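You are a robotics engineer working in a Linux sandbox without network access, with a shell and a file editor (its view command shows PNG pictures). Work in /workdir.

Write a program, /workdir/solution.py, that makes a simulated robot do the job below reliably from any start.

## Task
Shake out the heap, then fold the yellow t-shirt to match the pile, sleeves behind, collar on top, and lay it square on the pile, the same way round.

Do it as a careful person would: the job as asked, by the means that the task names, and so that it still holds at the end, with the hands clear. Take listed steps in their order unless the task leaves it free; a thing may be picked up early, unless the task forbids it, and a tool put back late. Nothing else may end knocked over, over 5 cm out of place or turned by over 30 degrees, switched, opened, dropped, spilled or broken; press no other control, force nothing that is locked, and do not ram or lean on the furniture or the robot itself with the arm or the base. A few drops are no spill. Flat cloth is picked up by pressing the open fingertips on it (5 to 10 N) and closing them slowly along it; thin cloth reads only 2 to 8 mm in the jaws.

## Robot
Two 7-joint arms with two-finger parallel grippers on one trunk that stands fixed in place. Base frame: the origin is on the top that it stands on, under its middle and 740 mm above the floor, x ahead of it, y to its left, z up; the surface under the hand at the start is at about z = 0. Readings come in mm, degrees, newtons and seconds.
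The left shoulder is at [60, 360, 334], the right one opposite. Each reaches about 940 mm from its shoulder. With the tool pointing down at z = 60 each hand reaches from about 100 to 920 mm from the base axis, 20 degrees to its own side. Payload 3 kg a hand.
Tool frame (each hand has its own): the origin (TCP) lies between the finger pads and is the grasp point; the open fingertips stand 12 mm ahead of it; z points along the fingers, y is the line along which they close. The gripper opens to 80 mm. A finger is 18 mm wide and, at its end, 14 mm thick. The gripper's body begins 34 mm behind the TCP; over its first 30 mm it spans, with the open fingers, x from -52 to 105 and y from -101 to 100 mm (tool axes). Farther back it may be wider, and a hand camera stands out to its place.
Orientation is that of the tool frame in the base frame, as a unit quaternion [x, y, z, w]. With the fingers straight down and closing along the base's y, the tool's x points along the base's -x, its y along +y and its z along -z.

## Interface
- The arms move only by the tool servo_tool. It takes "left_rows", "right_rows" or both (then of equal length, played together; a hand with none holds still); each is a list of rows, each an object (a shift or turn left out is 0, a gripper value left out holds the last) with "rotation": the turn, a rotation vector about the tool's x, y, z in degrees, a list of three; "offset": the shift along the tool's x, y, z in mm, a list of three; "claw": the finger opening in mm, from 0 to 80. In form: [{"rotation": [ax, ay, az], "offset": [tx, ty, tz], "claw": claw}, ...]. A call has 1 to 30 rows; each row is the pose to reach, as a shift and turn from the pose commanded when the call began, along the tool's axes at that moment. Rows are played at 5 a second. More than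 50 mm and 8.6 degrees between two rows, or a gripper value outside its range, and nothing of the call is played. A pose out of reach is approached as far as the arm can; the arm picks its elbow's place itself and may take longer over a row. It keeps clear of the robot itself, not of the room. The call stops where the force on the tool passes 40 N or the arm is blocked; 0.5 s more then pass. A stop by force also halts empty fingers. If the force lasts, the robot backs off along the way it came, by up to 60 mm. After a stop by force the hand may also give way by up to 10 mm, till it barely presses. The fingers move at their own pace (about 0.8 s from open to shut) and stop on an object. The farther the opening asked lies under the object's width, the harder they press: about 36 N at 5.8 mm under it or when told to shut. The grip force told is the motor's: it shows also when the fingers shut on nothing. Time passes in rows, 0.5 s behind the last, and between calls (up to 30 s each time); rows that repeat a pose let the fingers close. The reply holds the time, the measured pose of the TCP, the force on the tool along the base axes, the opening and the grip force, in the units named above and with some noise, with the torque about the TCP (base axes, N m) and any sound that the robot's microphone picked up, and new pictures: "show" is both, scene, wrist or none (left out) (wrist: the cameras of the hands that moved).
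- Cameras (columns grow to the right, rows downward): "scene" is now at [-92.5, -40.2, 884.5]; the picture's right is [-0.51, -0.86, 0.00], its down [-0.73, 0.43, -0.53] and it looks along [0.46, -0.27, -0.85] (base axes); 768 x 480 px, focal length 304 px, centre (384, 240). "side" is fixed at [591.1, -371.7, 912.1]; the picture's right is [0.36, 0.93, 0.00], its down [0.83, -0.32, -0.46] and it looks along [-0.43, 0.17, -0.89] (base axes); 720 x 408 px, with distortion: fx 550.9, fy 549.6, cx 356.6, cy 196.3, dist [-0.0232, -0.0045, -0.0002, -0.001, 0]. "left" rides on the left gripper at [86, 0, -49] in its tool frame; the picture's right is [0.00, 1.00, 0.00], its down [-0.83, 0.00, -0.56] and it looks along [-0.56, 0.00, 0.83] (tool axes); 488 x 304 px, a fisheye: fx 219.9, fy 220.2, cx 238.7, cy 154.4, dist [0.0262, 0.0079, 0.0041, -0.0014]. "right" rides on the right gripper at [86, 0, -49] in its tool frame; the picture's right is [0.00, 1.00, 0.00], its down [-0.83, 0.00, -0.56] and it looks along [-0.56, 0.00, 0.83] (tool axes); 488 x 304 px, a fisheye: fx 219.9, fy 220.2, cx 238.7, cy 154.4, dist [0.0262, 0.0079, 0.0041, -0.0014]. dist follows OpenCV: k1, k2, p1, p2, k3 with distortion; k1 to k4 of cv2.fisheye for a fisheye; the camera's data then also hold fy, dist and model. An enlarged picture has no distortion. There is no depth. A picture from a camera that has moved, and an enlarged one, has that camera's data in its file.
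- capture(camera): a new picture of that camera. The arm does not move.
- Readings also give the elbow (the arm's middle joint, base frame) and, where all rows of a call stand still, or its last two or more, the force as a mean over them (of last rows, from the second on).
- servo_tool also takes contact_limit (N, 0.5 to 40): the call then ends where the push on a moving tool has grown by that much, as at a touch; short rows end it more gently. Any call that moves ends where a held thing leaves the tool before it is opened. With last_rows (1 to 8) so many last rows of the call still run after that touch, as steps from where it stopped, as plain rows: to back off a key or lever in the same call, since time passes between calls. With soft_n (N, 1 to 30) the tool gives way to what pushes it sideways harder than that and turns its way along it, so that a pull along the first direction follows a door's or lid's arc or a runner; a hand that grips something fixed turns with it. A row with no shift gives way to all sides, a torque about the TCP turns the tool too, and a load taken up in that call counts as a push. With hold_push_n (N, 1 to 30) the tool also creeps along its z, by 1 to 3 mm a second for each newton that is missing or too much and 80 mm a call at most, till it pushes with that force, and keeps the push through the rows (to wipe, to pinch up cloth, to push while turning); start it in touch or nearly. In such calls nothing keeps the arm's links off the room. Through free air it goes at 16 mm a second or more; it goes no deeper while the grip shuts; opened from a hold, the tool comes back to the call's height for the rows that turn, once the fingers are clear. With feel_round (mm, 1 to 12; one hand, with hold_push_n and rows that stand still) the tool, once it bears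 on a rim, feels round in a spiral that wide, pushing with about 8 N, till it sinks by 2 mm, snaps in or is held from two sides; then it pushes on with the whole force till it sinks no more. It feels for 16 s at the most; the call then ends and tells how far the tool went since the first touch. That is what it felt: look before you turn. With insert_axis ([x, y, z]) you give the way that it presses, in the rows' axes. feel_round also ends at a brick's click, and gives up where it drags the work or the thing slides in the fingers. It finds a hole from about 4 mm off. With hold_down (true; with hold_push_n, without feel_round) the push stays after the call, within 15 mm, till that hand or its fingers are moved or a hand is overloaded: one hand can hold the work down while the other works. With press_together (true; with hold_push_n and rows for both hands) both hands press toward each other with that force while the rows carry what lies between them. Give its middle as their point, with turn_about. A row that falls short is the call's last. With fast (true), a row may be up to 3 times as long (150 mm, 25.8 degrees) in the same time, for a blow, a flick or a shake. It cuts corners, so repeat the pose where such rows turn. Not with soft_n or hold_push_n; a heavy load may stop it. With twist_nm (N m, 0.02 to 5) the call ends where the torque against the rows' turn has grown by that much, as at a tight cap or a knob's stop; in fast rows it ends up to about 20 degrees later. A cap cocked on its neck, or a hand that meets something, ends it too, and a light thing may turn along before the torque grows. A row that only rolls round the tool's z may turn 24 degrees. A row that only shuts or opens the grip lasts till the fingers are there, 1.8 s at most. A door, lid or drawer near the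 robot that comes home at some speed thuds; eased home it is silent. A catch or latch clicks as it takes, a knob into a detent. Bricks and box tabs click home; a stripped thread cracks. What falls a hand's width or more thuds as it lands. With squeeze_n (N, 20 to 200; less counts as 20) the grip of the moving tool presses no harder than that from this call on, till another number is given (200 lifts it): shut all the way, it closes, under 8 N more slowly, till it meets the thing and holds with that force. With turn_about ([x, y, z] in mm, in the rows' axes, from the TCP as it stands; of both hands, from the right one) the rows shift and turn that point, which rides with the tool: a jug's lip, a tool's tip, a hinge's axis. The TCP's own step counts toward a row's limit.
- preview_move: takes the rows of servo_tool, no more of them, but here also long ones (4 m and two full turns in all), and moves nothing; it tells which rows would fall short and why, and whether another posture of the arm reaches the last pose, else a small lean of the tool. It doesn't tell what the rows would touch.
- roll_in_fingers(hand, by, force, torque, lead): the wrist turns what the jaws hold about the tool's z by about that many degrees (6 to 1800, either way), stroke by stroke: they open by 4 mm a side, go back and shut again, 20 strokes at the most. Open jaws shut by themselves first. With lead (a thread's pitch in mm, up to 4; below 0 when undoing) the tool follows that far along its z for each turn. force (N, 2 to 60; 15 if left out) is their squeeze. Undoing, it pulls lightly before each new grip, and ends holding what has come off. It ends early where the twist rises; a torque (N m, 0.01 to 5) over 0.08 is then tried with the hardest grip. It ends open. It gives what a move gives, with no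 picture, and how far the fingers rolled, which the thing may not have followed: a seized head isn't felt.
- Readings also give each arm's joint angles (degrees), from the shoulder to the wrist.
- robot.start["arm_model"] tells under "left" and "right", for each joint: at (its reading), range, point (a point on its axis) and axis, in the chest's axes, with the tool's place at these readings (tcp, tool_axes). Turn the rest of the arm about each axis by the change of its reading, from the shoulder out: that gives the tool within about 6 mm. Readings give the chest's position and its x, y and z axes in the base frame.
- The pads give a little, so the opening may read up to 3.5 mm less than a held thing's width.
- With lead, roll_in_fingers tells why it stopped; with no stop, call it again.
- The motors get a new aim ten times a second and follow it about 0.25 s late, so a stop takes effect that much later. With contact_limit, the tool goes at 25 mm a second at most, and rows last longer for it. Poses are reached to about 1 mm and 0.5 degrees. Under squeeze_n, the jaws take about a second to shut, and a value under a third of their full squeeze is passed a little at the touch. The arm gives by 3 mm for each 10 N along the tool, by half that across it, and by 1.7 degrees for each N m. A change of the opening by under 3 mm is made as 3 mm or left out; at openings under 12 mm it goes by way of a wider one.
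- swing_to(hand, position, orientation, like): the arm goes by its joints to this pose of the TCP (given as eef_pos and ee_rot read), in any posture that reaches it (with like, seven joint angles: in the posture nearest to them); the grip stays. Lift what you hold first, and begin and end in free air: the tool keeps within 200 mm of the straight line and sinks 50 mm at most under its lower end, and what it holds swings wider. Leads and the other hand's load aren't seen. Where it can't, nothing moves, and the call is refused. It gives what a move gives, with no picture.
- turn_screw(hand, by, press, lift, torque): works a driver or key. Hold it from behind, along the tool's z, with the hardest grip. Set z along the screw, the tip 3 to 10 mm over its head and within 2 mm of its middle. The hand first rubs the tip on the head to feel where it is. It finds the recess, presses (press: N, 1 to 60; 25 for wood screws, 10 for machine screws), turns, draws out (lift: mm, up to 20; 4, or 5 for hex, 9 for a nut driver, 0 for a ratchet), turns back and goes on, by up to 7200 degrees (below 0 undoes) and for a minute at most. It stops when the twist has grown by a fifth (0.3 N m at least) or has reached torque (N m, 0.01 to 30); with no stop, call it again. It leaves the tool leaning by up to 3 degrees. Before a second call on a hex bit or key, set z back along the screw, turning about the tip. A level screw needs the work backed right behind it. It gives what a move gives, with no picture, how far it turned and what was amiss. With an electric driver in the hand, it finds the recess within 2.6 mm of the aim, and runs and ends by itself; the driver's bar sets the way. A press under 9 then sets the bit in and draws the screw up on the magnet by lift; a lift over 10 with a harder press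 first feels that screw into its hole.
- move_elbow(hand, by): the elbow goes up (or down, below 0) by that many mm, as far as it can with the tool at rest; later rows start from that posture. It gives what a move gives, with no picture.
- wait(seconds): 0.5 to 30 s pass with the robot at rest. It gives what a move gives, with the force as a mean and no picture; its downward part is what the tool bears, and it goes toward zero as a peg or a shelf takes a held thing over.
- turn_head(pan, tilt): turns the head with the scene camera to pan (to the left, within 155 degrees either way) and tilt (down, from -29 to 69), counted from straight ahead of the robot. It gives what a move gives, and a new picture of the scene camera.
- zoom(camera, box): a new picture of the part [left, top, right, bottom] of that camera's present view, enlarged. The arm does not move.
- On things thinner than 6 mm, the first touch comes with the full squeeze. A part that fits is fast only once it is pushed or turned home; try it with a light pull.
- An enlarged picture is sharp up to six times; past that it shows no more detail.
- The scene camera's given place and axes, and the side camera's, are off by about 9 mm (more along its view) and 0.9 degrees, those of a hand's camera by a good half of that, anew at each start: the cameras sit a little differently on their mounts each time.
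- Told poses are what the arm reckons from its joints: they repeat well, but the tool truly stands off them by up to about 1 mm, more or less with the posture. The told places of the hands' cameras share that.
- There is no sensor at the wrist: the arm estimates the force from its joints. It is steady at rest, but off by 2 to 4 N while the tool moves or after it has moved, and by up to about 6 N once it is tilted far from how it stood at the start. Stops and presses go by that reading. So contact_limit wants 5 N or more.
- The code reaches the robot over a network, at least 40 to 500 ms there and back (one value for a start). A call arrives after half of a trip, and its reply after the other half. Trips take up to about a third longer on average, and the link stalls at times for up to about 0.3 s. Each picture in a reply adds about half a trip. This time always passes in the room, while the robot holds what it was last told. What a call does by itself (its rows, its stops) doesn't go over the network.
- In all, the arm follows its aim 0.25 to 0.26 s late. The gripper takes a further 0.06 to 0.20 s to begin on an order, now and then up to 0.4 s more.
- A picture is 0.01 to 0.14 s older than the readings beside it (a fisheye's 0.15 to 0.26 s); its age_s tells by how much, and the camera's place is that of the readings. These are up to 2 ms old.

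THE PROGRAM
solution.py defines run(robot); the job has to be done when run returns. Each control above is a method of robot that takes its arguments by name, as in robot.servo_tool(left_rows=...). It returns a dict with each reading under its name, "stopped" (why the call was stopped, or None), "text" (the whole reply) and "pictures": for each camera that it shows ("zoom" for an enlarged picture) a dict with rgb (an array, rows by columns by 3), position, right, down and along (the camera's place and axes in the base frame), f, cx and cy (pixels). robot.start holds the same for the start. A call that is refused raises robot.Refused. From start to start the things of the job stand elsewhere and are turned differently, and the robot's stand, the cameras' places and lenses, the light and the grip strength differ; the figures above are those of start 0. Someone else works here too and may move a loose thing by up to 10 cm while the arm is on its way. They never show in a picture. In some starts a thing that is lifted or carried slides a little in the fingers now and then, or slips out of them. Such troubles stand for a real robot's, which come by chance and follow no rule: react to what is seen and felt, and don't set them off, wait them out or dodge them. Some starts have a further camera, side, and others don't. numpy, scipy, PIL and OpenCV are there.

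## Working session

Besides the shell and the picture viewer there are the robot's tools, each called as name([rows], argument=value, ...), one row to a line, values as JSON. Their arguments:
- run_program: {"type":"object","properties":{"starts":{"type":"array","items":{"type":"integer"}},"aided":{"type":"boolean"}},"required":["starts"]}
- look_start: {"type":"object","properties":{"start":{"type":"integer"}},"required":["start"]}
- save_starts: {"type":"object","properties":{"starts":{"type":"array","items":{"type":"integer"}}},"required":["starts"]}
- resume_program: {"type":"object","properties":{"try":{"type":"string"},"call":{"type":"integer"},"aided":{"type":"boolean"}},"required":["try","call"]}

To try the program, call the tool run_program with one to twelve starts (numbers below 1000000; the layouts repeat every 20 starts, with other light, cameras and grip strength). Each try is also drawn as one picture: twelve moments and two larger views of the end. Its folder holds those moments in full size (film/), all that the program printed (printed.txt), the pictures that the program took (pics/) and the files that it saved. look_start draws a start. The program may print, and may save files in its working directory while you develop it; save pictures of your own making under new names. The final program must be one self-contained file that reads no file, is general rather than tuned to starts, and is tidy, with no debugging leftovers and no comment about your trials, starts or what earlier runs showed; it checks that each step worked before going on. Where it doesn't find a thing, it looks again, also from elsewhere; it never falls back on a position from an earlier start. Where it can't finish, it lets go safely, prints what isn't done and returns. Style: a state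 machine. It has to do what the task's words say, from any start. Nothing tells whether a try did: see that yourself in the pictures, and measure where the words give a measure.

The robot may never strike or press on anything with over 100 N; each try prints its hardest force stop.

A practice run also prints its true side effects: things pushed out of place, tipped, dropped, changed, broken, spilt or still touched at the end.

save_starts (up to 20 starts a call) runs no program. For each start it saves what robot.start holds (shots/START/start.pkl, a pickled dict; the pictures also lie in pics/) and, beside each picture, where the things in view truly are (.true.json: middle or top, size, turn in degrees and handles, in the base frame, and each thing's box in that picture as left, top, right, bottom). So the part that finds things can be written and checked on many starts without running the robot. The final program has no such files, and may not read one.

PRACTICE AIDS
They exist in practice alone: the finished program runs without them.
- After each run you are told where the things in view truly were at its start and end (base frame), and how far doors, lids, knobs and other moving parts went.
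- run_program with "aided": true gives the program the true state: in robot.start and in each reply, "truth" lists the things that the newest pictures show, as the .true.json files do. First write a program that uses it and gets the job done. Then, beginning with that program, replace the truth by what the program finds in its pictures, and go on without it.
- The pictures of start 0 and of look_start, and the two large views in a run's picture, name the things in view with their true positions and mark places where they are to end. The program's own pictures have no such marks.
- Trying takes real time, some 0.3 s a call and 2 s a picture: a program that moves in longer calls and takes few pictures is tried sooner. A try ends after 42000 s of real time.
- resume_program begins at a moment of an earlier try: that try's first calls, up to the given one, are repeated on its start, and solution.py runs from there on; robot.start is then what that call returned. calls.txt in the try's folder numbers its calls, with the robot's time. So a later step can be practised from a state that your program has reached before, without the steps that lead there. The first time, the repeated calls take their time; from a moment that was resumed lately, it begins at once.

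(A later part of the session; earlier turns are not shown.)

```bash
cd /workdir; sed -n 1,520p dev/main.py
```

```text
"""Shake out a heaped t-shirt, fold it like those on the pile and lay it on them.

The shirt is opened by pinching, lifting, shaking and dragging it over the table. After each
such move its outline is matched with a pattern, which tells where to take hold next. Once it
lies flat and front up, both sides are folded behind it in one move, and the strip that results
is laid on the pile doubled over, collar on top.

Lengths are in mm and angles in degrees, in the base frame unless noted.
"""
import math
import json, time  # DEV

import cv2
import numpy as np
from scipy.ndimage import gaussian_filter1d
from scipy.optimize import least_squares
from scipy.spatial import cKDTree
from scipy.spatial.transform import Rotation

HANDS = ("left", "right")
BASE = {"left": np.array([60.0, 360.0]), "right": np.array([60.0, -360.0])}
REACH = (215, 790)              # distances from an arm's base at which it can pinch
WRIST = 207                     # from the TCP back to the wrist
LENS = np.array([86, 0, -49])   # the hand camera in the tool frame
LENS_TILT = 34                  # lean of the tool that points its camera straight down
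TABLE_X, TABLE_Y = (130, 595), (-735, 580)
OVER_WORK = (446, -370, 649)    # the place of the right hand's camera for a look at the shirt
HOVER, SWING_ROOM = 130, 330    # how high over the table and how far apart the hands swing
PINCH_OPENING, PINCH_PUSH, HELD_WIDTH = 26, 7.5, 0.8

# One half of the flat shirt as (across, along), from the middle of the hem to that of the neck.
PATTERN = np.array([[0, 0], [153, 0], [158, 255], [183, 238], [238, 312], [139, 386], [53, 430],
                    [30, 417], [0, 414]], float)
HEM, FLANK, UNDERARM, CUFF, SLEEVE, SHOULDER, NECK = range(7)   # the edges between these points
EDGE_WEIGHT = np.array([1, 0.7, 2.5, 1.5, 1.2, 1.2, 1.5, 1.5])
HEM_CORNER, SLEEVE_TIP, LENGTH = PATTERN[1], PATTERN[4], PATTERN[6, 1]
MARGIN = 22                     # how far inside an edge the cloth is pinched

MAX_MOVES = 30
PATIENCE = {"point": MAX_MOVES, "side": 5}      # how often in a row a hold may be used, if more than once
LOG, LIMIT = None, 85  # DEV
def say(*a): print(*a, file=LOG, flush=True)  # DEV
def ri(v): return [int(round(x)) for x in v]  # DEV


class Trouble(Exception):
    """A step did not go as it should."""


# ------------------------------------------------------------------------------------ geometry

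def direction(angle):
    return np.array([math.cos(math.radians(angle)), math.sin(math.radians(angle))])


def bearing(vector):
    return math.degrees(math.atan2(vector[1], vector[0]))


def wrap(angle, middle=0):
    return (angle - middle + 180) % 360 - 180 + middle


def turn_matrix(angle):
    return np.column_stack([direction(angle), direction(angle + 90)])


def distance(a, b):
    return float(np.linalg.norm(np.subtract(a, b)))


def pointing_down(yaw, lean=(0, 0)):
    """The tool turned by yaw about the vertical, its wrist leaning by the vector lean."""
    return (Rotation.from_rotvec([-lean[1], lean[0], 0], degrees=True)
            * Rotation.from_euler("z", yaw, degrees=True) * Rotation.from_quat([0, 1, 0, 0]))


def easing(hand, wrist, height):
    """The shift of a wrist that keeps its arm from folding up too tightly or stretching out too far."""
    outward = np.subtract(wrist, BASE[hand])
    radius = np.linalg.norm(outward)
    nearest = np.interp(height, [20, 200], [305, 345])
    farthest = 88 + math.sqrt(690 ** 2 - (height - 127) ** 2)
    return (np.clip(radius, nearest, farthest) - radius) * outward / radius


def easing_lean(hand, place, height):
    shift = easing(hand, place, height)
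    lean = math.degrees(math.asin(min(1, np.linalg.norm(shift) / WRIST)))
    return min(lean, np.interp(height, [20, 100], [15, 35])) * direction(bearing(shift))


def raised(poses, height):
    """The poses lifted together and, once clear of the cloth, shifted to ease the arms."""
    shift = sum(easing(hand, (position - rotation.apply([0, 0, WRIST]))[:2], position[2] + height)
                for hand, (position, rotation) in poses.items()) * np.interp(height, [35, 100], [0, 1])
    return {hand: (position + [*shift, height], rotation) for hand, (position, rotation) in poses.items()}


def pose(hand, place, height, yaw, lean=None):
    lean = easing_lean(hand, place, height) if lean is None else lean
    return np.array([*place, height], float), pointing_down(yaw, lean)


def pair(middle, height, span, heading):
    """Poses of both hands on a line; heading points from the right hand to the left."""
    half = direction(heading) * span / 2
    return {"left": pose("left", middle + half, height, heading - 180),
            "right": pose("right", middle - half, height, heading)}


def close_pair(middle, height, span, heading):
    """As pair, for hands so close that they have to lean alike and a little apart."""
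    along = direction(heading)
    left, right = middle + along * span / 2, middle - along * span / 2
    apart = np.interp(heading, [15, 60], [12, 6]), np.interp(heading, [15, 60], [2, 6])
    common = easing_lean("left", left + along * WRIST * math.sin(math.radians(apart[0])), height)
    return {"left": pose("left", left, height, heading - 180, common + along * apart[0]),
            "right": pose("right", right, height, heading, common - along * apart[1])}


def can_pinch(hand, place):
    return (REACH[0] < distance(place, BASE[hand]) < REACH[1]
            and TABLE_X[0] < place[0] < TABLE_X[1] and TABLE_Y[0] < place[1] < TABLE_Y[1])


def can_hold(left, right):
    return (can_pinch("left", left) and can_pinch("right", right) and distance(left, right) > 230
            and distance(left, BASE["right"]) > 235 and 15 < wrap(bearing(left - right), 90) < 155)


# ---------------------------------------------------------------------------------------- arms

class Arms:
    """Moves the hands to poses in the base frame and keeps the newest readings."""

    def __init__(self, robot):
        self.robot = robot
        self.readings = robot.start
        self.shut = set()
        self.t0 = time.time()  # DEV

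    def report(self, tag):  # DEV
        s = self.readings  # DEV
        say("  %-9s r%d s%.0f" % (tag, time.time() - self.t0, s["time_s"]), " ".join("%s%s w%.1f q%s el%s" % (h[0], ri(s[h + "_eef_pos"]), s[h + "_grip_width"], ri(s[h + "_joint angles"][:3]), ri(s[h + "_elbow"])) for h in HANDS).replace(", ", ","), (s.get("stopped") or "")[:80])  # DEV

    def snap(self, tag):  # DEV
        for camera in ("side",) if "side" in self.robot.start["pictures"] else ("scene",):  # DEV
            cv2.imwrite(f"snap_{self.readings['time_s']:05.1f}_{tag}.jpg", self.robot.capture(camera=camera)["pictures"][camera]["rgb"][:, :, ::-1])  # DEV

    def call(self, name, **arguments):
        try:
            reply = getattr(self.robot, name)(**arguments)
        except self.robot.Refused as refusal:
            raise Trouble(f"{name} was refused: {refusal}") from refusal
        if "left_eef_pos" in reply:
            self.readings = reply
            self.report(name)  # DEV
        return reply

    def pose(self, hand):
        return (np.array(self.readings[hand + "_eef_pos"], float),
                Rotation.from_quat(self.readings[hand + "_ee_rot"]))

    def holding(self):
        return {hand for hand in self.shut if self.readings[hand + "_grip_width"] > HELD_WIDTH}

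    def check_hold(self):
        if self.holding() != self.shut:
            raise Trouble("the cloth is not in the fingers")

    def play(self, steps, claws=None, may_stop=False, **options):
        """Plays steps (each a pose per hand) as rows, with the given finger opening per row."""
        for first in range(0, len(steps), 30):
            rows = {}
            for hand in steps[0]:
                origin, frame = self.pose(hand)
                rows[hand + "_rows"] = [
                    {"offset": frame.inv().apply(step[hand][0] - origin).tolist(),
                     "rotation": (frame.inv() * step[hand][1]).as_rotvec(degrees=True).tolist(),
                     **({"claw": float(claws[i])} if claws else {})}
                    for i, step in enumerate(steps[first:first + 30], first)]
            stopped = self.call("servo_tool", **rows, **options)["stopped"]
            if stopped and may_stop:
                return
            if stopped:
                raise Trouble(stopped)

    def move(self, *waypoints, stride=46, claw=None, **options):
        """Goes through the waypoints in straight lines and checks that the hands arrive."""
        steps, last = [], {hand: self.pose(hand) for hand in waypoints[0]}
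        for goal in waypoints:
            shift = {hand: goal[hand][0] - last[hand][0] for hand in goal}
            turn = {hand: (goal[hand][1] * last[hand][1].inv()).as_rotvec(degrees=True) for hand in goal}
            count = max(1, *(math.ceil(max(np.linalg.norm(shift[hand]) / stride,
                                           np.linalg.norm(turn[hand]) / 7.5)) for hand in goal))
            steps += [{hand: (last[hand][0] + shift[hand] * part,
                              Rotation.from_rotvec(turn[hand] * part, degrees=True) * last[hand][1])
                       for hand in goal} for part in np.arange(1, count + 1) / count]
            last = goal
        self.play(steps, None if claw is None else [claw] * len(steps), **options)
        if not options.get("may_stop") and any(distance(self.pose(hand)[0], last[hand][0]) > 12 for hand in last):
            say("   TEXT", self.readings["text"][:100], self.readings["text"][-200:])  # DEV
            raise Trouble("a hand fell short of its goal")

    def swing(self, hand, goal):
        """Goes to the pose by the joints, ending with the elbow up."""
        position, rotation = goal
        side = -1 if hand == "left" else 1
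        azimuth = bearing((position - rotation.apply([0, 0, WRIST]))[:2] - BASE[hand])
        roll = wrap(side * (azimuth - bearing(rotation.apply([0, 1, 0])) + 90), -45)
        posture = [side * azimuth, 0.0, 0.0, 120.0, 0.0, 60.0, float(np.clip(roll, -205, 115))]
        for _ in range(3):
            try:
                reply = self.call("swing_to", hand=hand, position=position.tolist(),
                                  orientation=rotation.as_quat().tolist(), like=posture)
            except Trouble:     # no way was found and nothing moved
                say("   no way")  # DEV
                continue
            if reply["stopped"] or distance(self.pose(hand)[0], position) > 12:
                raise Trouble(reply["stopped"] or "a hand fell short of its goal")
            return
        self.move({hand: goal})

    def shifted(self, hands, shift):
        return {hand: (self.pose(hand)[0] + shift, self.pose(hand)[1]) for hand in hands}

    def pinch(self, grips, opening=PINCH_OPENING):
        """Presses the open fingertips on the cloth at these poses and shuts them along it."""
        hover = raised(grips, HOVER)
        room = max(0, SWING_ROOM - distance(grips["left"][0], grips["right"][0])) if "left" in grips else 0
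        self.swing("right", (hover["right"][0] + [0.2 * room, -room, 0], hover["right"][1]))
        if "left" in grips:
            self.swing("left", hover["left"])
        self.move(hover, *(raised(grips, height) for height in (60, 33, 20)), claw=opening)
        self.shut = set(grips)
        self.play([self.shifted(grips, 0)] * 4, [opening] * 3 + [0], hold_push_n=PINCH_PUSH)
        self.check_hold()

    def shake(self):
        jerks = [(55, 0, 45)] * 2 + [(-55, 0, -35)] * 2
        self.play([self.shifted(self.shut, shift) for shift in jerks * 2 + [0] * 3], fast=True)
        self.check_hold()

    def release(self, hands, opening=45):
        """Opens the fingers and draws them up out of the cloth."""
        self.shut -= set(hands)
        steps = [raised(self.shifted(hands, 0), height) for height in (0, 12, 35, 60, 85, 105)]
        self.play(steps, [opening] * len(steps))

    def park_left(self):
        parked = pose("left", (450, 380), 300, 0)
        if distance(self.pose("left")[0], parked[0]) > 12:
            self.swing("left", parked)

    def photograph(self, lens, yaw=0, tilt=0):
        """A picture from the right hand's camera, brought to the place lens."""
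        rotation = pointing_down(yaw, direction(yaw) * (LENS_TILT + tilt))
        self.swing("right", (np.array(lens, float) - rotation.apply(LENS), rotation))
        self.call("wait", seconds=0.5)
        return self.call("zoom", camera="right", box=[130, 30, 350, 230])["pictures"]["zoom"]


# -------------------------------------------------------------------------------------- vision

class Camera:
    """A picture from the hand camera, corrected for the error of its mount (shift and turn)."""

    def __init__(self, picture, error):
        axes = np.array([picture["right"], picture["down"], picture["along"]], float)
        self.rgb = picture["rgb"]
        self.position = np.array(picture["position"]) + error[:3] @ axes
        self.axes = Rotation.from_rotvec(error[3:], degrees=True).as_matrix() @ axes
        self.focal = picture["f"]
        self.centre = np.array([picture["cx"], picture["cy"]]) - 0.5

    def rays(self, pixels):
        rays = np.column_stack([(pixels - self.centre) / self.focal, np.ones(len(pixels))]) @ self.axes
        return rays / np.linalg.norm(rays, axis=1, keepdims=True)

    def pixels(self, points):
        local = (points - self.position) @ self.axes.T
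        return (local[..., :2] / local[..., 2:] * self.focal + self.centre).astype(np.float32)


def mount_error(pictures):
    """The error of the camera's mount at which the rays to features seen in two pictures meet."""
    sift, features, matches = cv2.SIFT_create(600, contrastThreshold=0.02), [], []
    for picture in pictures:
        grey = cv2.createCLAHE(3, (4, 4)).apply(cv2.cvtColor(picture["rgb"], cv2.COLOR_RGB2GRAY))
        points, marks = sift.detectAndCompute(grey[:int(0.92 * len(grey))], None)   # above the fingers
        features.append((np.array([point.pt for point in points]), marks))
    for i, (here, these) in enumerate(features):
        for j, (there, those) in enumerate(features[:i]):
            if min(len(here), len(there)) > 1:
                good = [a for a, b in cv2.BFMatcher().knnMatch(these, those, k=2) if a.distance < 0.75 * b.distance]
                matches.append((i, j, here[[a.queryIdx for a in good]], there[[a.trainIdx for a in good]]))

    def residuals(error, tolerance):
        cameras = [Camera(picture, error) for picture in pictures]
        terms = [error / [8, 8, 12, 1, 1, 1]]
        for i, j, here, there in matches:
            a, b, base = cameras[i].rays(here), cameras[j].rays(there), cameras[j].position - cameras[i].position
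            gap = np.cross(a, b) @ base * cameras[i].focal / np.sqrt(
                (np.cross(a, base) ** 2).sum(1) + (np.cross(b, base) ** 2).sum(1))
            terms.append(np.sign(gap) * tolerance * np.sqrt(np.log1p((gap / tolerance) ** 2)))
        return np.concatenate(terms)

    error = np.zeros(6)
    for tolerance in (4, 1, 0.5):
        error = least_squares(residuals, error, args=(tolerance,)).x
    return error


class TopView:
    """A picture redrawn as a map of the plane at some height."""
    CELL = 1.5

    def __init__(self, camera, height):
        self.origin = np.array([700, camera.position[1] + 400])
        self.rgb = self.resample(camera, height)
        self.colour = cv2.GaussianBlur(self.rgb, (0, 0), 1.0).astype(np.float32) + 4
        x, y = np.moveaxis(self.places, -1, 0)
        self.on_table = (x > TABLE_X[0]) & (x < TABLE_X[1]) & (y > TABLE_Y[0]) & (y < TABLE_Y[1]) & self.rgb.any(2)

    def resample(self, camera, height):
        self.places = self.origin - self.CELL * np.moveaxis(np.mgrid[:420, :534], 0, -1)
        pixels = camera.pixels(np.dstack([self.places, np.full(self.places.shape[:2], height)]))
        return cv2.remap(camera.rgb, pixels, None, cv2.INTER_LINEAR)

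    def yellow(self):
        red, green, blue = np.moveaxis(self.colour, -1, 0)
        mask = ((blue < 0.52 * green) & (green > 0.52 * red) & (green < red) & (red > 35)).astype(np.uint8)
        broad = cv2.morphologyEx(mask, cv2.MORPH_OPEN, np.ones((13, 1)))   # not the table's narrow trim
        mask = np.where(self.places[..., 0] > TABLE_X[1] - 10, broad, mask)
        return mask * (self.places[..., 1] > TABLE_Y[0])

    def shirt(self):
        return Outline.largest(self, self.yellow())

    def top_of_pile(self):
        """The largest patch of one colour that is neither the table nor the shirt."""
        tint = np.log(self.colour[..., [0, 2]] / self.colour[..., 1:2])
        free = self.on_table & (cv2.dilate(self.yellow(), np.ones((7, 7))) == 0)
        from_table = np.linalg.norm(tint - np.median(tint[free], 0), axis=2)
        patch = Outline.largest(self, free & (from_table > 0.35))
        if patch is None:
            return None
        from_own = np.linalg.norm(tint - np.median(tint[patch.mask], 0), axis=2)
        return Outline.largest(self, free & (from_own < from_table))


class Outline:
    """A patch in a top view, with its edge as evenly spaced points and outward normals."""

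    @classmethod
    def largest(cls, view, mask):
        mask = cv2.morphologyEx(mask.astype(np.uint8), cv2.MORPH_OPEN, np.ones((3, 3)))
        mask = cv2.morphologyEx(mask, cv2.MORPH_CLOSE, np.ones((3, 3)))
        contour = max(cv2.findContours(mask, cv2.RETR_EXTERNAL, cv2.CHAIN_APPROX_NONE)[0],
                      key=cv2.contourArea, default=None)
        if contour is None or cv2.contourArea(contour) * view.CELL ** 2 < 6000:
            return None
        return cls(view, contour, mask)

    def __init__(self, view, contour, coloured):
        self.view = view
        self.mask = cv2.drawContours(np.zeros_like(coloured), [contour], 0, 1, -1) > 0
        self.points = view.places[self.mask]
        self.area = len(self.points) * view.CELL ** 2
        self.print_points = view.places[self.mask & (coloured == 0)]
        edge = gaussian_filter1d(view.places[contour[:, 0, 1], contour[:, 0, 0]], 2, axis=0, mode="wrap")
        if cv2.contourArea(edge.astype(np.float32), True) < 0:
            edge = edge[::-1]
        edge = np.vstack([edge, edge[0]])
        walked = np.append(0, np.cumsum(np.linalg.norm(np.diff(edge, axis=0), axis=1)))
        self.edge = np.column_stack([np.interp(np.arange(0, walked[-1], 3), walked, axis) for axis in edge.T])
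        tangent = np.roll(self.edge, -2, 0) - np.roll(self.edge, 2, 0)
        self.normals = tangent[:, ::-1] * [1, -1] / (np.linalg.norm(tangent, axis=1, keepdims=True) + 1e-9)

    def corners(self, inset):
        """The pointed places of the edge, sharpest first: (tip, place to pinch, bluntness)."""
        radius, found = 40, []
        near = cKDTree(self.points).query_ball_point(self.edge, radius)
        bluntness = np.array([len(inside) for inside in near]) * self.view.CELL ** 2 / (math.pi * radius ** 2)
        for i in np.argsort(bluntness):
            tip = self.edge[i]
            if bluntness[i] < 0.45 and all(distance(tip, other[0]) > 45 for other in found):
                inward = bearing(self.points[near[i]].mean(0) - tip)
                found.append((tip, tip + inset * direction(inward), bluntness[i]))
        return found

    def foothold(self, place, yaw):
        """The place nearest to this one at which both open fingertips stand well on the cloth."""
        near = self.points[np.linalg.norm(self.points - place, axis=1) < 22]
        cloth, edge = cKDTree(self.points), cKDTree(self.edge)
        for shift in (-1, 0, 1):
            tips = near + shift * (PINCH_OPENING / 2 + 7) * direction(yaw + 90)
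            near = near[(cloth.query(tips)[0] < self.view.CELL) & (edge.query(tips)[0] > 8)]
        return min(near, key=lambda point: distance(point, place), default=place)

    def showing_print(self):
        return len(self.print_points) * self.view.CELL ** 2 > 300


class Match:
    """The place of the pattern that agrees best with an outline, and which of its edges agree."""

    def __init__(self, outline, expected_angle=None):
        points, normals, labels = [], [], []
        for side in (1, -1):
            for edge, (a, b) in enumerate(zip(PATTERN, PATTERN[1:])):
                count = round(distance(a, b) / 5)
                points += [(a + (b - a) * (i + 0.5) / count) * [side, 1] for i in range(count)]
                normals += [direction(bearing(b - a) - 90) * [side, 1]] * count
                labels += [(side, edge)] * count
        self.points, self.normals = np.array(points), np.array(normals)
        self.sides, self.edges = np.array(labels).T
        self.weights = EDGE_WEIGHT[self.edges]
        self.outline, self.expected_angle = outline, expected_angle
        self.tree = cKDTree(np.column_stack([outline.edge, outline.normals * 16]))
        guesses = sorted((self.vote(angle) for angle in range(0, 360, 4)), key=lambda guess: -guess[0])
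        self.score, self.angle, self.origin, self.agrees = max(
            (self.refine(angle, origin) for _, angle, origin in guesses[:40]), key=lambda fit: fit[0])

    def vote(self, angle, cell=6, cells=200):
        turn, edge = turn_matrix(angle), self.outline.edge[::2]
        i, k = np.nonzero(self.outline.normals[::2] @ turn @ self.normals.T > 0.95)
        corner = edge.mean(0) - cell * cells / 2
        index = np.clip((edge[i] - self.points[k] @ turn.T - corner) // cell, 0, cells - 1).astype(int)
        votes = np.bincount(index @ [cells, 1], self.weights[k], cells ** 2).reshape(cells, cells)
        votes = cv2.GaussianBlur(votes, (0, 0), 1.2)
        best = np.unravel_index(votes.argmax(), votes.shape)
        return votes[best], angle, corner + (np.array(best) + 0.5) * cell

    def refine(self, angle, origin):
        for tolerance in (14, 12, 10, 9, 8, 8, 8):
            turn = turn_matrix(angle)
            points, normals = self.points @ turn.T + origin, self.normals @ turn.T
            gaps, nearest = self.tree.query(np.column_stack([points, normals * 16]))
            weights = self.weights * np.exp(-(gaps / tolerance) ** 2)
            middle = points.mean(0)
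            levers = ((points - middle) * normals[:, ::-1]) @ [1, -1] * math.radians(1)
            slopes = np.column_stack([normals, levers])
            misses = ((self.outline.edge[nearest] - points) * normals).sum(1)
            step = np.linalg.solve(slopes.T * weights @ slopes + np.diag([0.5, 0.5, 1.5]), slopes.T * weights @ misses)
            angle, origin = angle + step[2], turn_matrix(step[2]) @ (origin - middle) + middle + step[:2]
        agrees = np.exp(-(gaps / 12) ** 4)
        hem_clear = all(agrees[(self.edges == edge) & (self.sides == side)].mean() > least
                        for edge, least in ((HEM, 0.7), (FLANK, 0.3)) for side in (1, -1))
        as_expected = self.expected_angle is not None and abs(wrap(angle - self.expected_angle)) < 22
        return 5 * agrees @ self.weights + 250 * hem_clear + 200 * as_expected, angle, origin, agrees

    def place(self, point, side=1):
        return turn_matrix(self.angle) @ np.multiply(point, [side, 1]) + self.origin

    def local(self, place, side=1):
        return (place - self.origin) @ turn_matrix(self.angle) * [side, 1]

    def share(self, edge, side=1):
        """The part of this edge of the pattern that lies on the outline."""
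        return self.agrees[(self.edges == edge) & (self.sides == side)].mean()

    def inside_edge(self, across, along):
        """A place to pinch where the outline crosses this line of the pattern near its hem or shoulder."""
        edge = self.local(self.outline.edge)
        crossing = edge[(np.abs(edge[:, 0] - across) < 2.5) & (np.abs(edge[:, 1] - along) < 25), 1]
        if not len(crossing):
            return None
        return self.place([across, crossing.mean() + math.copysign(MARGIN, LENGTH / 2 - along)])

    def trusted(self):
        return self.score > 700


class Oblong:
    """The smallest rectangle round a folded garment; heading points from its collar to its other end."""

    def __init__(self, outline):
        _, sides, angle = cv2.minAreaRect(outline.edge.astype(np.float32))
        self.heading = angle if sides[0] > sides[1] else angle + 90
        along = outline.points @ direction(self.heading)
        if (along < along.min() + 14).sum() > (along > along.max() - 14).sum():   # the collar end is notched
            self.heading += 180
        self.heading = wrap(self.heading)
        turn = turn_matrix(self.heading)
        self.local = outline.points @ turn
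        low, high = self.local.min(0), self.local.max(0)
        self.length, self.width = high - low + outline.view.CELL
        self.middle = turn @ (low + high) / 2
        self.local -= (low + high) / 2
        self.fill = outline.area / (self.length * self.width)

    def place(self, along, across=0):
        return self.middle + turn_matrix(self.heading) @ [along, across]

    def flanks(self, from_collar):
        """Where the two long edges lie, so far from the collar end."""
        across = self.local[np.abs(self.local[:, 0] + self.length / 2 - from_collar) < 8, 1]
        return np.array([across.min(), across.max()]) if len(across) else np.zeros(2)


# ----------------------------------------------------------------------------------------- job

class Job:
    """The state machine: each state does one step and returns the next state."""

    def __init__(self, robot):
        self.arms = Arms(robot)
        self.error = np.zeros(6)    # of the hand camera's mount
        self.pile = None
        self.pile_height = 0.0
        self.border = 0.0           # the y at which the free part of the table ends
        self.outline = None         # of the shirt, as last seen
        self.hold = None            # the name of the hold that the next move takes
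        self.grips = None           # its places: left and right, or right alone
        self.history = []           # the holds of the moves made so far
        self.misses = 0             # tries in a row that did not get through
        self.undone = "the shirt is not shaken out"
        self.looks = 0  # DEV
```

```bash
cd /workdir; sed -n 520,850p dev/main.py
```

```text
        self.looks = 0  # DEV
        self.variant = int(abs(robot.start.get("left_eef_pos", [0])[0]) * 10)  # DEV

    def run(self):
        state = self.survey
        while state is not None:
            say(state.__name__.upper())  # DEV
            try:
                state = state()
            except Trouble as trouble:
                print(f"{state.__name__}: {trouble}")
                say("TROUBLE", trouble)  # DEV
                self.misses += 1
                state = self.recover if self.misses < 8 else self.give_up
        if self.undone:
            print("Not done:", self.undone)

    # ---- looking

    def view(self, lens, yaw, height):
        self.arms.park_left()
        view = TopView(Camera(self.arms.photograph(lens, yaw), self.error), height)
        self.keep(view)  # DEV
        return view

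    def keep(self, view):  # DEV
        self.looks += 1  # DEV
        cv2.imwrite(f"top_{self.looks:02d}.png", view.rgb[:, :, ::-1])  # DEV
        truth = self.arms.readings.get("truth", [])  # DEV
        json.dump({"origin": view.origin.tolist(), "truth": truth, "time": self.arms.readings["time_s"]}, open(f"top_{self.looks:02d}.json", "w"))  # DEV
        say("look", self.looks, [([ri(c) for c in t["own_corners"]], ri(t["neck"]), t["lies_open"], t["top_z"]) for t in truth if "own_corners" in t])  # DEV

    def find_pile(self):
        """Measures the pile from two places; its top is at the height at which both views agree."""
        self.arms.park_left()
        for lens in ((410, 40, 560), (410, 200, 520), (410, -150, 620), OVER_WORK):
            outline = TopView(Camera(self.arms.photograph(lens, -90), self.error), self.pile_height).top_of_pile()
            if outline is not None:
                break
        else:
            raise Trouble("the pile is not to be seen")
        x, y = outline.points.mean(0)
        cameras = [Camera(self.arms.photograph((x + shift, y - 40, 480), -90), self.error) for shift in (-60, 60)]
        for _ in range(2):
            outlines = [TopView(camera, self.pile_height).top_of_pile() for camera in cameras]
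            if None in outlines:
                raise Trouble("the pile is not to be seen")
            offset = outlines[0].points[:, 0].mean() - outlines[1].points[:, 0].mean()
            apart = cameras[1].position[0] - cameras[0].position[0]
            self.pile_height += (cameras[0].position[2] - self.pile_height) * offset / (offset + apart)
        self.pile = Oblong(TopView(cameras[1], self.pile_height).top_of_pile())
        self.border = float(np.clip(outlines[0].points[:, 1].min(), -130, -70))
        say("pile", self.pile.middle.round(1), "%.1f %.0f x %.0f h %.1f" % (self.pile.heading + 90, self.pile.length, self.pile.width, self.pile_height), self.border, [t for t in self.arms.readings.get("truth", []) if "teal" in t["name"]])  # DEV

    def survey(self):
        """Calibrates the hand camera and finds the pile."""
        self.arms.park_left()
        views = [(OVER_WORK, 0, 0), ((446, -370, 600), 90, 0), ((446, -370, 600), -90, 0),
                 ((560, -400, 450), 0, 21), ((330, -250, 480), 0, -18)]
        self.error = mount_error([self.arms.photograph(*view) for view in views])
        say("mount", self.error.round(2).tolist())  # DEV
        self.find_pile()
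        say("variant", self.variant % 2)  # DEV
        return self.inspect

    def inspect(self):
        """Looks at the shirt and chooses the next move."""
        if len(self.history) >= MAX_MOVES:
            return self.give_up
        self.outline = self.view(OVER_WORK, 0, 5).shirt()
        if self.outline is None:
            raise Trouble("the shirt is not to be seen")
        for self.hold, self.grips, state in self.options():
            patience = PATIENCE.get(self.hold, 1)
            if self.history[-patience:] != [self.hold] * patience:
                say("   ->", self.hold, [ri(g) for g in self.grips])  # DEV
                if time.time() - self.arms.t0 > 60 * (LIMIT + 10 * (state == self.fold_sides) + 25 * (state == self.lay_on_pile)): return None  # DEV
                return state
        raise Trouble("the shirt lies out of reach")

    def options(self):
        """The moves that the shirt allows as it lies, best first: (hold, places to pinch, state)."""
        outline, last = self.outline, self.history[-1] if self.history else None
        corners = outline.corners(inset=24 + 7 * min(self.misses, 3))
        if last == "fold line":
            yield from self.strip_options()
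        match = Match(outline, 3 if last == "side" else None)
        say("   match %d angle %d" % (match.score, wrap(match.angle)), ri(match.origin), [[round(float(match.share(e, s)), 1) for e in range(7)] for s in (1, -1)], "print", len(outline.print_points) * 2.25, "area", outline.area)  # DEV
        json.dump([match.score, match.angle, match.origin.tolist()], open(f"fit_{self.looks:02d}.json", "w"))  # DEV
        if match.trusted():
            yield from ((hold, grips, state) for hold, grips, state in self.pattern_options(match, corners)
                        if all(grip is not None for grip in grips) and can_hold(*grips))
        ends = [(a, b) for a in corners for b in corners if can_hold(a[1], b[1])]
        if last == "point" and ends:
            a, b = max(ends, key=lambda end: distance(end[0][0], end[1][0]) - 500 * (end[0][2] + end[1][2]))
            yield "ends", (a[1], b[1]), self.spread
        middle = outline.points.mean(0)
        tips = sorted(corners, key=lambda corner: 500 * corner[2] - distance(corner[0], middle))
        places = [place for _, place, _ in tips if can_pinch("right", place)]
        if places:
            yield "point", (places[self.misses // 2 % len(places)],), self.drag_out

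    def pattern_options(self, match, corners):
        def hem_corner(side):
            near = [place for tip, place, _ in corners if distance(match.local(tip, side), HEM_CORNER) < 80]
            return near[0] if near else None

        def sleeve_tip(side):
            across, along = np.reshape([match.local(tip, side) for tip, _, _ in corners], (-1, 2)).T
            outward = np.where((along > 160) & (along < LENGTH), across, 0)
            return corners[outward.argmax()][1] if outward.max(initial=0) > HEM_CORNER[0] + 25 else None

        def shoulder(across):
            return match.inside_edge(across, np.interp(across, PATTERN[6:3:-1, 0], PATTERN[6:3:-1, 1]))

        if (self.outline.showing_print() and match.share(SHOULDER) > 0.5 and match.share(SLEEVE) > 0.3
                and match.share(HEM) > 0.7 and match.share(FLANK) > 0.5 and match.share(HEM, -1) > 0.5):
            across = self.pile.width / 2 + 2
            yield "fold line", (shoulder(across), match.inside_edge(across, 0)), self.fold_sides
        if self.variant % 2:  # DEV
            yield "side", (sleeve_tip(1), hem_corner(1)), self.turn_over  # DEV
        for across in range(135, 60, -10):
            yield "side", (shoulder(across), hem_corner(1)), self.turn_over
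        yield "side", (sleeve_tip(1), hem_corner(1)), self.turn_over
        for side in (1, -1):
            yield "diagonal", (sleeve_tip(side), hem_corner(-side)), self.spread
        for side in (1, -1):
            yield "sleeves", (sleeve_tip(side), sleeve_tip(-side)), self.spread

    def strip_options(self):
        strip = Oblong(self.outline)
        flanks = np.array([strip.flanks(level) for level in (70, 130, 190, 250, 320, strip.length - 20)])
        say("   strip %.0f x %.0f heading %.0f fill %.2f" % (strip.length, strip.width, strip.heading, strip.fill), ri(strip.middle), flanks.round().tolist())  # DEV
        if strip.length > LENGTH - 40 and strip.width < self.pile.width + 60:
            middle = flanks[:3].mean()
            yield "collar", [strip.place(2 * MARGIN - strip.length / 2, middle + across) for across in (70, -70)], self.lay_on_pile

    # ---- moving the cloth

    def take(self, lift_to, height, heading):
        """Pinches the two grips, lifts them over the place lift_to and returns their distance."""
        left, right = self.grips
        begin = wrap(bearing(left - right), 90)
        yaws = np.array([begin - 180, min(begin, bearing(right - BASE["right"]) + 195)])
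        leans = [np.zeros(2), np.zeros(2)]
        if left[1] > self.border - 110:     # keeps the gripper's body off the pile
            yaws[0], leans[0] = -90, direction(-90) * 12
        if distance(right, BASE["right"]) < 295:
            yaws[1], leans[1] = bearing(right - BASE["right"]), easing_lean("right", right, 60)
        left, right = places = [self.outline.foothold(place, yaw) for place, yaw in zip(self.grips, yaws)]
        span, begin = distance(left, right), wrap(bearing(left - right), 90)
        say("   foothold", ri(left - self.grips[0]), ri(right - self.grips[1]), "yaws", ri(yaws))  # DEV
        self.arms.pinch({hand: pose(hand, place, 0, yaw, lean)
                         for hand, place, yaw, lean in zip(HANDS, places, yaws, leans)})
        waypoints = [self.arms.shifted(HANDS, [0, 0, 25])]
        for part, level in ((0.1, 110), (0.35, 0.5 * height), (0.7, 0.8 * height), (1, height)):
            middle = (left + right) / 2 * (1 - part) + np.multiply(lift_to, part)
            half = direction(begin + (heading - begin) * part) * span / 2
            turned = yaws * (1 - part) + np.array([heading - 180, heading]) * part
            waypoints.append({"left": pose("left", middle + half, level, turned[0]),
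                              "right": pose("right", middle - half, level, turned[1])})
        self.arms.move(*waypoints)
        self.arms.check_hold()
        return span

    def moved(self):
        self.history.append(self.hold)
        self.misses = 0
        return self.inspect

    def drag_down(self, span, end, height):
        """Lays the hanging cloth out by drawing it over the table towards the robot."""
        begin = np.array([625, end[1]])
        slope = [pair(begin + (end - begin) * part, height + (24 - height) * min(1, 1.06 * part), span, 95 + 5 * part)
                 for part in np.linspace(0, 1, 15)]
        self.arms.move(slope[0], slope[0], *slope)
        self.arms.check_hold()
        self.arms.release(HANDS)

    def drag_out(self):
        """Lifts the shirt by one point, shakes it out and lays it down lengthwise."""
        place, = self.grips
        yaw = bearing(place - BASE["right"])
        place = self.outline.foothold(place, yaw)
        self.arms.pinch({"right": pose("right", place, 0, yaw, easing_lean("right", place, 60))})
        self.arms.move(self.arms.shifted(["right"], [0, 0, 30]),
                       {"right": pose("right", (410, 0.8 * place[1] - 110), 220, 0)},
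                       {"right": pose("right", (420, -560), 560, 0)})
        self.arms.shake()
        self.trail_right()
        return self.moved()

    def trail_right(self):
        self.arms.move({"right": pose("right", (420, -625), 530, 0)},
                       {"right": pose("right", (420, self.border - 85), 40, 0)})
        self.arms.release(["right"])

    def spread(self):
        """Lifts the shirt by two corners, pulls them taut, shakes it and lays it out."""
        middle = np.array([450.0, self.border - 275])
        self.take(middle, 440, 90)
        self.arms.move(pair(middle, 440, 515, 90), stride=10, contact_limit=5, may_stop=True)
        self.arms.check_hold()
        span = distance(self.arms.pose("left")[0], self.arms.pose("right")[0]) - 12
        self.arms.move(pair(middle, 440, span, 90))
        self.arms.shake()
        if span > 400:
            self.drag_down(span, np.array([255, self.border - 35 - span / 2]), 350)
        else:
            self.drag_down(span, np.array([260, middle[1] - 40]), 400)
        return self.moved()

    def turn_over(self):
        """Lifts the shirt by its far side and lays it flat, other face up."""
        y = self.border - 305
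        span = self.take((410, y), 425, 90) - 2
        self.arms.shake()
        self.arms.snap("side")  # DEV
        self.drag_down(span, np.array([235, y]), 390)
        self.undone = "the shirt is not folded"
        return self.moved()

    def fold_sides(self):
        """Folds both sides behind the shirt, which lies front up.

        Lifted along one fold line, that side hangs behind it. The other side is laid on the
        table, and the body is then laid back over it.
        """
        heading, width = 98, self.pile.width
        end, outward = np.array([548, self.border - 280]), direction(heading - 90)
        to_flank, to_tip = width / 2 + HEM_CORNER[0], width / 2 + SLEEVE_TIP[0]
        flank = to_flank - 2 * width - 4     # where the free flank has to lie, from the end
        begin = end + outward * (flank + 1.1 * (to_tip + 15 - to_flank))
        span = self.take(begin - 70 * outward, to_tip + 60, heading) - 2
        self.arms.shake()
        self.arms.snap("hang")  # DEV
        turn = flank - (to_flank - width) - 12
        path = [(turn * (1 - part), 22 + (width - 22) * (1 - part) + 30 * math.sin(math.pi * part))
                for part in np.linspace(0, 1, 9)]
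        top = pair(begin, to_tip + 15, span, heading)
        self.arms.move(top, top, top, *(pair(end + outward * shift, height, span, heading)
                                        for shift, height in path[:1] + path), stride=30)
        self.arms.check_hold()
        self.arms.release(HANDS, 30)
        self.undone = "the shirt is not folded in half and laid on the pile"
        return self.moved()

    def lay_on_pile(self):
        """Lifts the strip by its collar end, lays the hem half on the pile and the collar half back over it."""
        left, right = self.grips
        span, begin, middle = distance(left, right), bearing(left - right), (left + right) / 2
        pile, top, heading = self.pile, self.pile_height + 11, self.pile.heading + 90
        hanging = LENGTH - 2 * MARGIN
        fold, end = pile.length / 2, 2 * MARGIN - pile.length / 2
        hem = 2 * fold - end - hanging + 9
        grips = close_pair(middle, 20, span, begin)
        self.arms.pinch({hand: (position * [1, 1, 0], rotation) for hand, (position, rotation) in grips.items()})
        high, between = top + hanging + 30, np.array([430, middle[1]])
        self.arms.move(self.arms.shifted(HANDS, [0, 0, 30]),
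                       *(close_pair(middle + (between - middle) * part, 50 + (high - 50) * part, span,
                                    begin + (75 - begin) * part) for part in (0.25, 0.5, 0.75, 1)))
        self.arms.check_hold()
        self.arms.snap("strip")  # DEV
        self.arms.move(*(close_pair(between + (pile.place(hem - 20) - between) * part, high, span,
                                    75 + (heading - 75) * part) for part in (0.25, 0.5, 0.75, 1, 1, 1, 1)), stride=30)
        self.arms.snap("over")  # DEV
        turn, turn_height = fold + 10, hanging - (fold - hem)
        out = [(hem - 20 + (turn - hem + 20) * part, hanging + 15 + (turn_height - hanging - 15) * part)
               for part in np.linspace(0, 1, 5)]
        back = [(turn + (end - turn) * part, turn_height + (36 - turn_height) * part + 30 * math.sin(math.pi * part))
                for part in np.linspace(0, 1, 9)]
        self.arms.move(*(close_pair(pile.place(along), top + height, span, heading) for along, height in out), stride=30)  # DEV
        self.arms.snap("turn")  # DEV
        out = []  # DEV
        self.arms.move(*(close_pair(pile.place(along), top + height, span, heading) for along, height in out + back), stride=30)
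        self.arms.check_hold()
        self.arms.release(HANDS, 30)
        self.misses = 0
        return self.check_pile

    def check_pile(self):
        """Measures the folded shirt against the pile."""
        x, y = self.pile.middle
        outline = self.view((x, y - 40, 480), -90, self.pile_height + 20).shirt()
        if outline is None:
            raise Trouble("the shirt is not on the pile")
        folded = Oblong(outline)
        say("final %.0f x %.0f fill %.2f turn %.1f" % (folded.length, folded.width, folded.fill, wrap(folded.heading - self.pile.heading)), "off", ((folded.middle - self.pile.middle) @ turn_matrix(self.pile.heading)).round(1))  # DEV
        self.arms.photograph((x + 20, y - 260, 300), -90, 10)  # DEV
        self.undone = None
        return None

    # ---- trouble

    def recover(self):
        """Puts down what the hands still hold, on the free part of the table, and looks again."""
        arms = self.arms
        holding = arms.holding()
        keeper = "right" if "right" in holding else "left" if holding else None
        if keeper and arms.pose(keeper)[0][2] < 80:
            keeper = None
        free = [hand for hand in HANDS if hand != keeper]
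        low = [hand for hand in free if arms.pose(hand)[0][2] < HOVER - 20]
        arms.shut -= set(free)
        arms.move(arms.shifted(free, 0), arms.shifted(free, 0), claw=45, may_stop=True)
        if low:
            arms.release(low)
        if keeper == "right":
            arms.park_left()
            self.trail_right()
            self.history.append("point")
        elif keeper == "left":
            arms.swing("right", pose("right", (400, -640), 400, 0))
            arms.move({"left": pose("left", (400, -220), 450, -90)}, {"left": pose("left", (380, -320), 60, -90)})
            arms.release(["left"])
        return self.inspect if self.pile else self.survey

    def give_up(self):
        """Lets go where the hands are."""
        try:
            self.arms.release(HANDS)
        except Trouble as trouble:
            print("letting go:", trouble)
        return None


def run(robot):
    global LOG; LOG = open("log.txt", "w")  # DEV
    Job(robot).run()
```

```bash
cd /workdir; grep -v "swing_to\|wait  \|zoom " runs/011_start4/log.txt | cut -c1-230 | tail -90
```

```text
  servo_tool r2943 s163 l[366,-140,20] w26.3 q[59,40,1] el[196,132,524] r[485,-477,20] w26.3 q[-18,24,2] el[254,-421,590] 
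  servo_tool r3216 s169 l[367,-140,16] w3.6 q[59,40,1] el[197,130,522] r[486,-477,15] w2.9 q[-18,25,2] el[258,-423,586] 
  servo_tool r3325 s172 l[442,-184,383] w3.2 q[50,20,7] el[174,212,602] r[490,-539,386] w2.9 q[-24,-16,1] el[53,-355,661] 
  servo_tool r3463 s176 l[441,-184,383] w3.2 q[50,20,5] el[172,212,603] r[490,-538,386] w2.9 q[-24,-16,1] el[53,-355,661] 
  servo_tool r3725 s182 l[524,-174,23] w3.2 q[46,53,4] el[265,140,460] r[573,-527,22] w2.9 q[-20,32,1] el[285,-438,558] 
  servo_tool r3793 s184 l[524,-174,127] w30.2 q[46,42,3] el[243,160,516] r[573,-528,127] w29.9 q[-21,17,3] el[223,-418,611] 
INSPECT
look 5 [([[488, -566, 2], [538, -533, 7], [395, -234, 6], [510, -248, 1]], [446, -158, 2], 0.48, 30.0)]
   strip 438 x 175 heading -81 fill 0.91 [468, -354] [[-80.0, 87.0], [-82.0, 86.0], [-86.0, 85.0], [-87.0, 83.0], [-84.0, 86.0], [-78.0, 82.0]]
   -> collar [[511, -170], [373, -192]]
LAY_ON_PILE
  servo_tool r3886 s204 l[511,-170,21] w26.6 q[24,60,31] el[326,197,431] r[372,-192,20] w25.9 q[-14,24,27] el[257,-371,595] 
  servo_tool r4014 s206 l[510,-172,18] w4.3 q[24,60,31] el[327,197,428] r[373,-193,16] w0.0 q[-13,24,26] el[261,-369,592] 
TROUBLE the cloth is not in the fingers
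RECOVER
  servo_tool r4126 s209 l[511,-172,19] w45.0 q[24,60,31] el[326,197,429] r[374,-193,17] w44.6 q[-13,24,26] el[259,-369,593] 
  servo_tool r4172 s210 l[510,-171,98] w45.0 q[20,53,36] el[318,214,472] r[373,-193,93] w44.6 q[-50,3,75] el[147,-341,648] 
INSPECT
look 6 [([[483, -562, 2], [539, -529, 7], [396, -236, 5], [512, -250, 1]], [447, -159, 2], 0.48, 29.0)]
   strip 429 x 180 heading -82 fill 0.90 [468, -353] [[-82.0, 89.0], [-84.0, 85.0], [-87.0, 84.0], [-89.0, 85.0], [-85.0, 88.0], [-80.0, 86.0]]
   -> collar [[514, -174], [375, -194]]
LAY_ON_PILE
  servo_tool r4247 s230 l[514,-174,20] w25.9 q[23,62,33] el[328,196,422] r[375,-194,20] w25.6 q[-15,23,28] el[256,-373,595] 
  servo_tool r4511 s236 l[514,-176,18] w8.6 q[23,62,33] el[329,197,421] r[375,-194,16] w0.0 q[-13,24,26] el[261,-371,591] 
TROUBLE the cloth is not in the fingers
RECOVER
  servo_tool r4594 s239 l[514,-176,19] w45.0 q[23,62,33] el[329,197,422] r[376,-194,17] w45.0 q[-13,24,26] el[260,-371,592] 
  servo_tool r4633 s241 l[513,-175,118] w45.4 q[19,53,38] el[317,216,474] r[376,-194,118] w45.0 q[-33,-11,68] el[79,-281,650] 
INSPECT
look 7 [([[483, -562, 2], [538, -530, 7], [396, -236, 5], [513, -252, 1]], [448, -159, 2], 0.47, 28.0)]
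   strip 429 x 180 heading -82 fill 0.90 [469, -353] [[-82.0, 89.0], [-84.0, 85.0], [-87.0, 84.0], [-89.0, 85.0], [-86.0, 89.0], [-80.0, 85.0]]
   -> collar [[515, -175], [376, -195]]
LAY_ON_PILE
  servo_tool r4700 s260 l[516,-174,21] w26.3 q[23,62,33] el[328,196,422] r[376,-195,19] w25.9 q[-13,23,26] el[256,-367,595] 
  servo_tool r4796 s263 l[515,-177,17] w4.0 q[24,62,32] el[328,195,420] r[376,-195,16] w0.0 q[-11,24,24] el[259,-366,593] 
TROUBLE the cloth is not in the fingers
RECOVER
  servo_tool r4892 s265 l[515,-176,19] w45.0 q[23,62,33] el[328,195,421] r[376,-195,17] w44.6 q[-12,24,24] el[258,-366,593] 
  servo_tool r4927 s268 l[514,-174,118] w45.0 q[20,53,38] el[317,215,474] r[376,-195,118] w45.0 q[-32,-10,67] el[80,-283,651] 
INSPECT
look 8 [([[483, -562, 2], [538, -530, 7], [397, -237, 5], [514, -253, 1]], [449, -160, 2], 0.48, 29.0)]
   strip 427 x 180 heading -82 fill 0.90 [469, -354] [[-82.0, 89.0], [-84.0, 85.0], [-87.0, 84.0], [-89.0, 85.0], [-86.0, 89.0], [-80.0, 85.0]]
   -> collar [[515, -177], [377, -196]]
LAY_ON_PILE
  servo_tool r4988 s287 l[516,-177,20] w25.9 q[24,62,33] el[328,195,421] r[376,-197,18] w25.9 q[-13,23,25] el[257,-368,595] 
  servo_tool r5200 s293 l[516,-178,17] w4.3 q[23,62,33] el[329,195,418] r[377,-197,16] w0.0 q[-12,24,24] el[259,-367,593] 
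TROUBLE the cloth is not in the fingers
RECOVER
  servo_tool r5285 s295 l[516,-178,18] w45.4 q[23,62,33] el[329,195,419] r[377,-197,17] w45.0 q[-12,24,25] el[258,-367,594] 
  servo_tool r5319 s298 l[514,-177,118] w45.4 q[20,53,38] el[317,214,473] r[377,-198,119] w45.0 q[-31,-11,65] el[77,-283,651] 
INSPECT
look 9 [([[483, -562, 2], [538, -530, 7], [397, -236, 5], [514, -253, 1]], [450, -159, 2], 0.48, 29.0)]
   strip 429 x 181 heading -82 fill 0.90 [470, -354] [[-82.0, 90.0], [-84.0, 85.0], [-88.0, 84.0], [-89.0, 85.0], [-86.0, 89.0], [-79.0, 86.0]]
   -> collar [[517, -176], [378, -195]]
LAY_ON_PILE
  servo_tool r5380 s317 l[517,-176,21] w26.3 q[23,62,33] el[329,196,419] r[378,-194,19] w25.9 q[-12,23,25] el[256,-366,595] 
  servo_tool r5504 s323 l[516,-177,17] w7.6 q[23,62,33] el[330,197,419] r[379,-194,16] w0.0 q[-10,24,23] el[259,-363,593] 
TROUBLE the cloth is not in the fingers
RECOVER
  servo_tool r5559 s326 l[516,-177,18] w45.0 q[23,62,33] el[330,197,419] r[378,-194,17] w45.4 q[-11,24,24] el[258,-364,593] 
  servo_tool r5582 s328 l[516,-177,118] w45.0 q[19,53,39] el[319,215,471] r[379,-195,119] w45.4 q[-33,-10,67] el[82,-284,651] 
INSPECT
look 10 [([[483, -562, 2], [538, -530, 7], [398, -237, 5], [515, -255, 1]], [450, -160, 2], 0.48, 27.0)]
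   strip 429 x 181 heading -82 fill 0.90 [470, -354] [[-82.0, 90.0], [-84.0, 85.0], [-88.0, 84.0], [-90.0, 85.0], [-86.0, 89.0], [-79.0, 86.0]]
   -> collar [[517, -176], [378, -194]]
LAY_ON_PILE
  servo_tool r5637 s347 l[517,-175,20] w25.9 q[23,62,33] el[329,196,420] r[378,-195,19] w26.3 q[-11,23,24] el[256,-364,596] 
  servo_tool r5778 s354 l[516,-176,18] w7.9 q[23,63,33] el[329,195,418] r[379,-194,16] w0.0 q[-10,24,23] el[259,-363,593] 
TROUBLE the cloth is not in the fingers
RECOVER
  servo_tool r5819 s356 l[516,-176,18] w45.0 q[23,62,33] el[329,196,419] r[379,-194,17] w44.3 q[-10,24,23] el[259,-363,593] 
  servo_tool r5837 s358 l[515,-176,118] w45.0 q[20,53,38] el[318,214,470] r[379,-195,119] w44.6 q[-33,-10,67] el[81,-283,651] 
INSPECT
look 11 [([[483, -562, 2], [538, -530, 7], [398, -237, 5], [516, -256, 1]], [450, -160, 2], 0.48, 27.0)]
   strip 427 x 181 heading -82 fill 0.90 [470, -355] [[-83.0, 90.0], [-85.0, 85.0], [-88.0, 84.0], [-90.0, 86.0], [-86.0, 89.0], [-79.0, 86.0]]
   -> collar [[518, -177], [379, -196]]
LAY_ON_PILE
  servo_tool r5889 s377 l[518,-176,20] w25.9 q[21,64,37] el[335,202,412] r[379,-196,19] w25.6 q[-11,23,24] el[255,-363,596] 
  servo_tool r6023 s384 l[518,-178,17] w7.9 q[21,65,37] el[335,201,410] r[379,-196,16] w1.1 q[-10,24,22] el[258,-362,594] 
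  servo_tool r6110 s388 l[448,-119,462] w3.6 q[10,11,44] el[166,283,633] r[412,-253,464] w0.7 q[-7,-39,16] el[-71,-321,631] 
TROUBLE the cloth is not in the fingers
RECOVER
  servo_tool r6138 s389 l[449,-120,462] w3.6 q[10,11,44] el[166,283,633] r[412,-254,463] w45.0 q[-7,-38,16] el[-70,-321,631] 
  servo_tool r6226 s394 l[382,-319,60] w3.6 q[45,62,30] el[253,111,420] r[400,-640,400] w45.0 q[-39,-21,-1] el[31,-338,659] 
  servo_tool r6276 s396 l[382,-318,165] w44.6 q[43,52,33] el[243,128,472] r[400,-640,400] w45.0 q[-39,-21,-1] el[31,-338,659] 
INSPECT
look 12 [([[441, -256, 1], [426, -218, 2], [355, -324, 6], [352, -287, 1]], [334, -325, 50], 0.19, 84.0)]
   strip 240 x 154 heading 52 fill 0.73 [395, -295] [[-62.0, 74.0], [-71.0, 72.0], [-69.0, 69.0], [0.0, 0.0], [0.0, 0.0], [-26.0, 75.0]]
   match 433 angle 85 [707, -422] [[0.0, 0.0, 0.6, 0.9, 0.9, 0.9, 0.5], [0.0, 0.0, 0.0, 0.0, 0.0, 0.0, 0.0]] print 74.25 area 27207.0
   -> point [[375, -347]]
```

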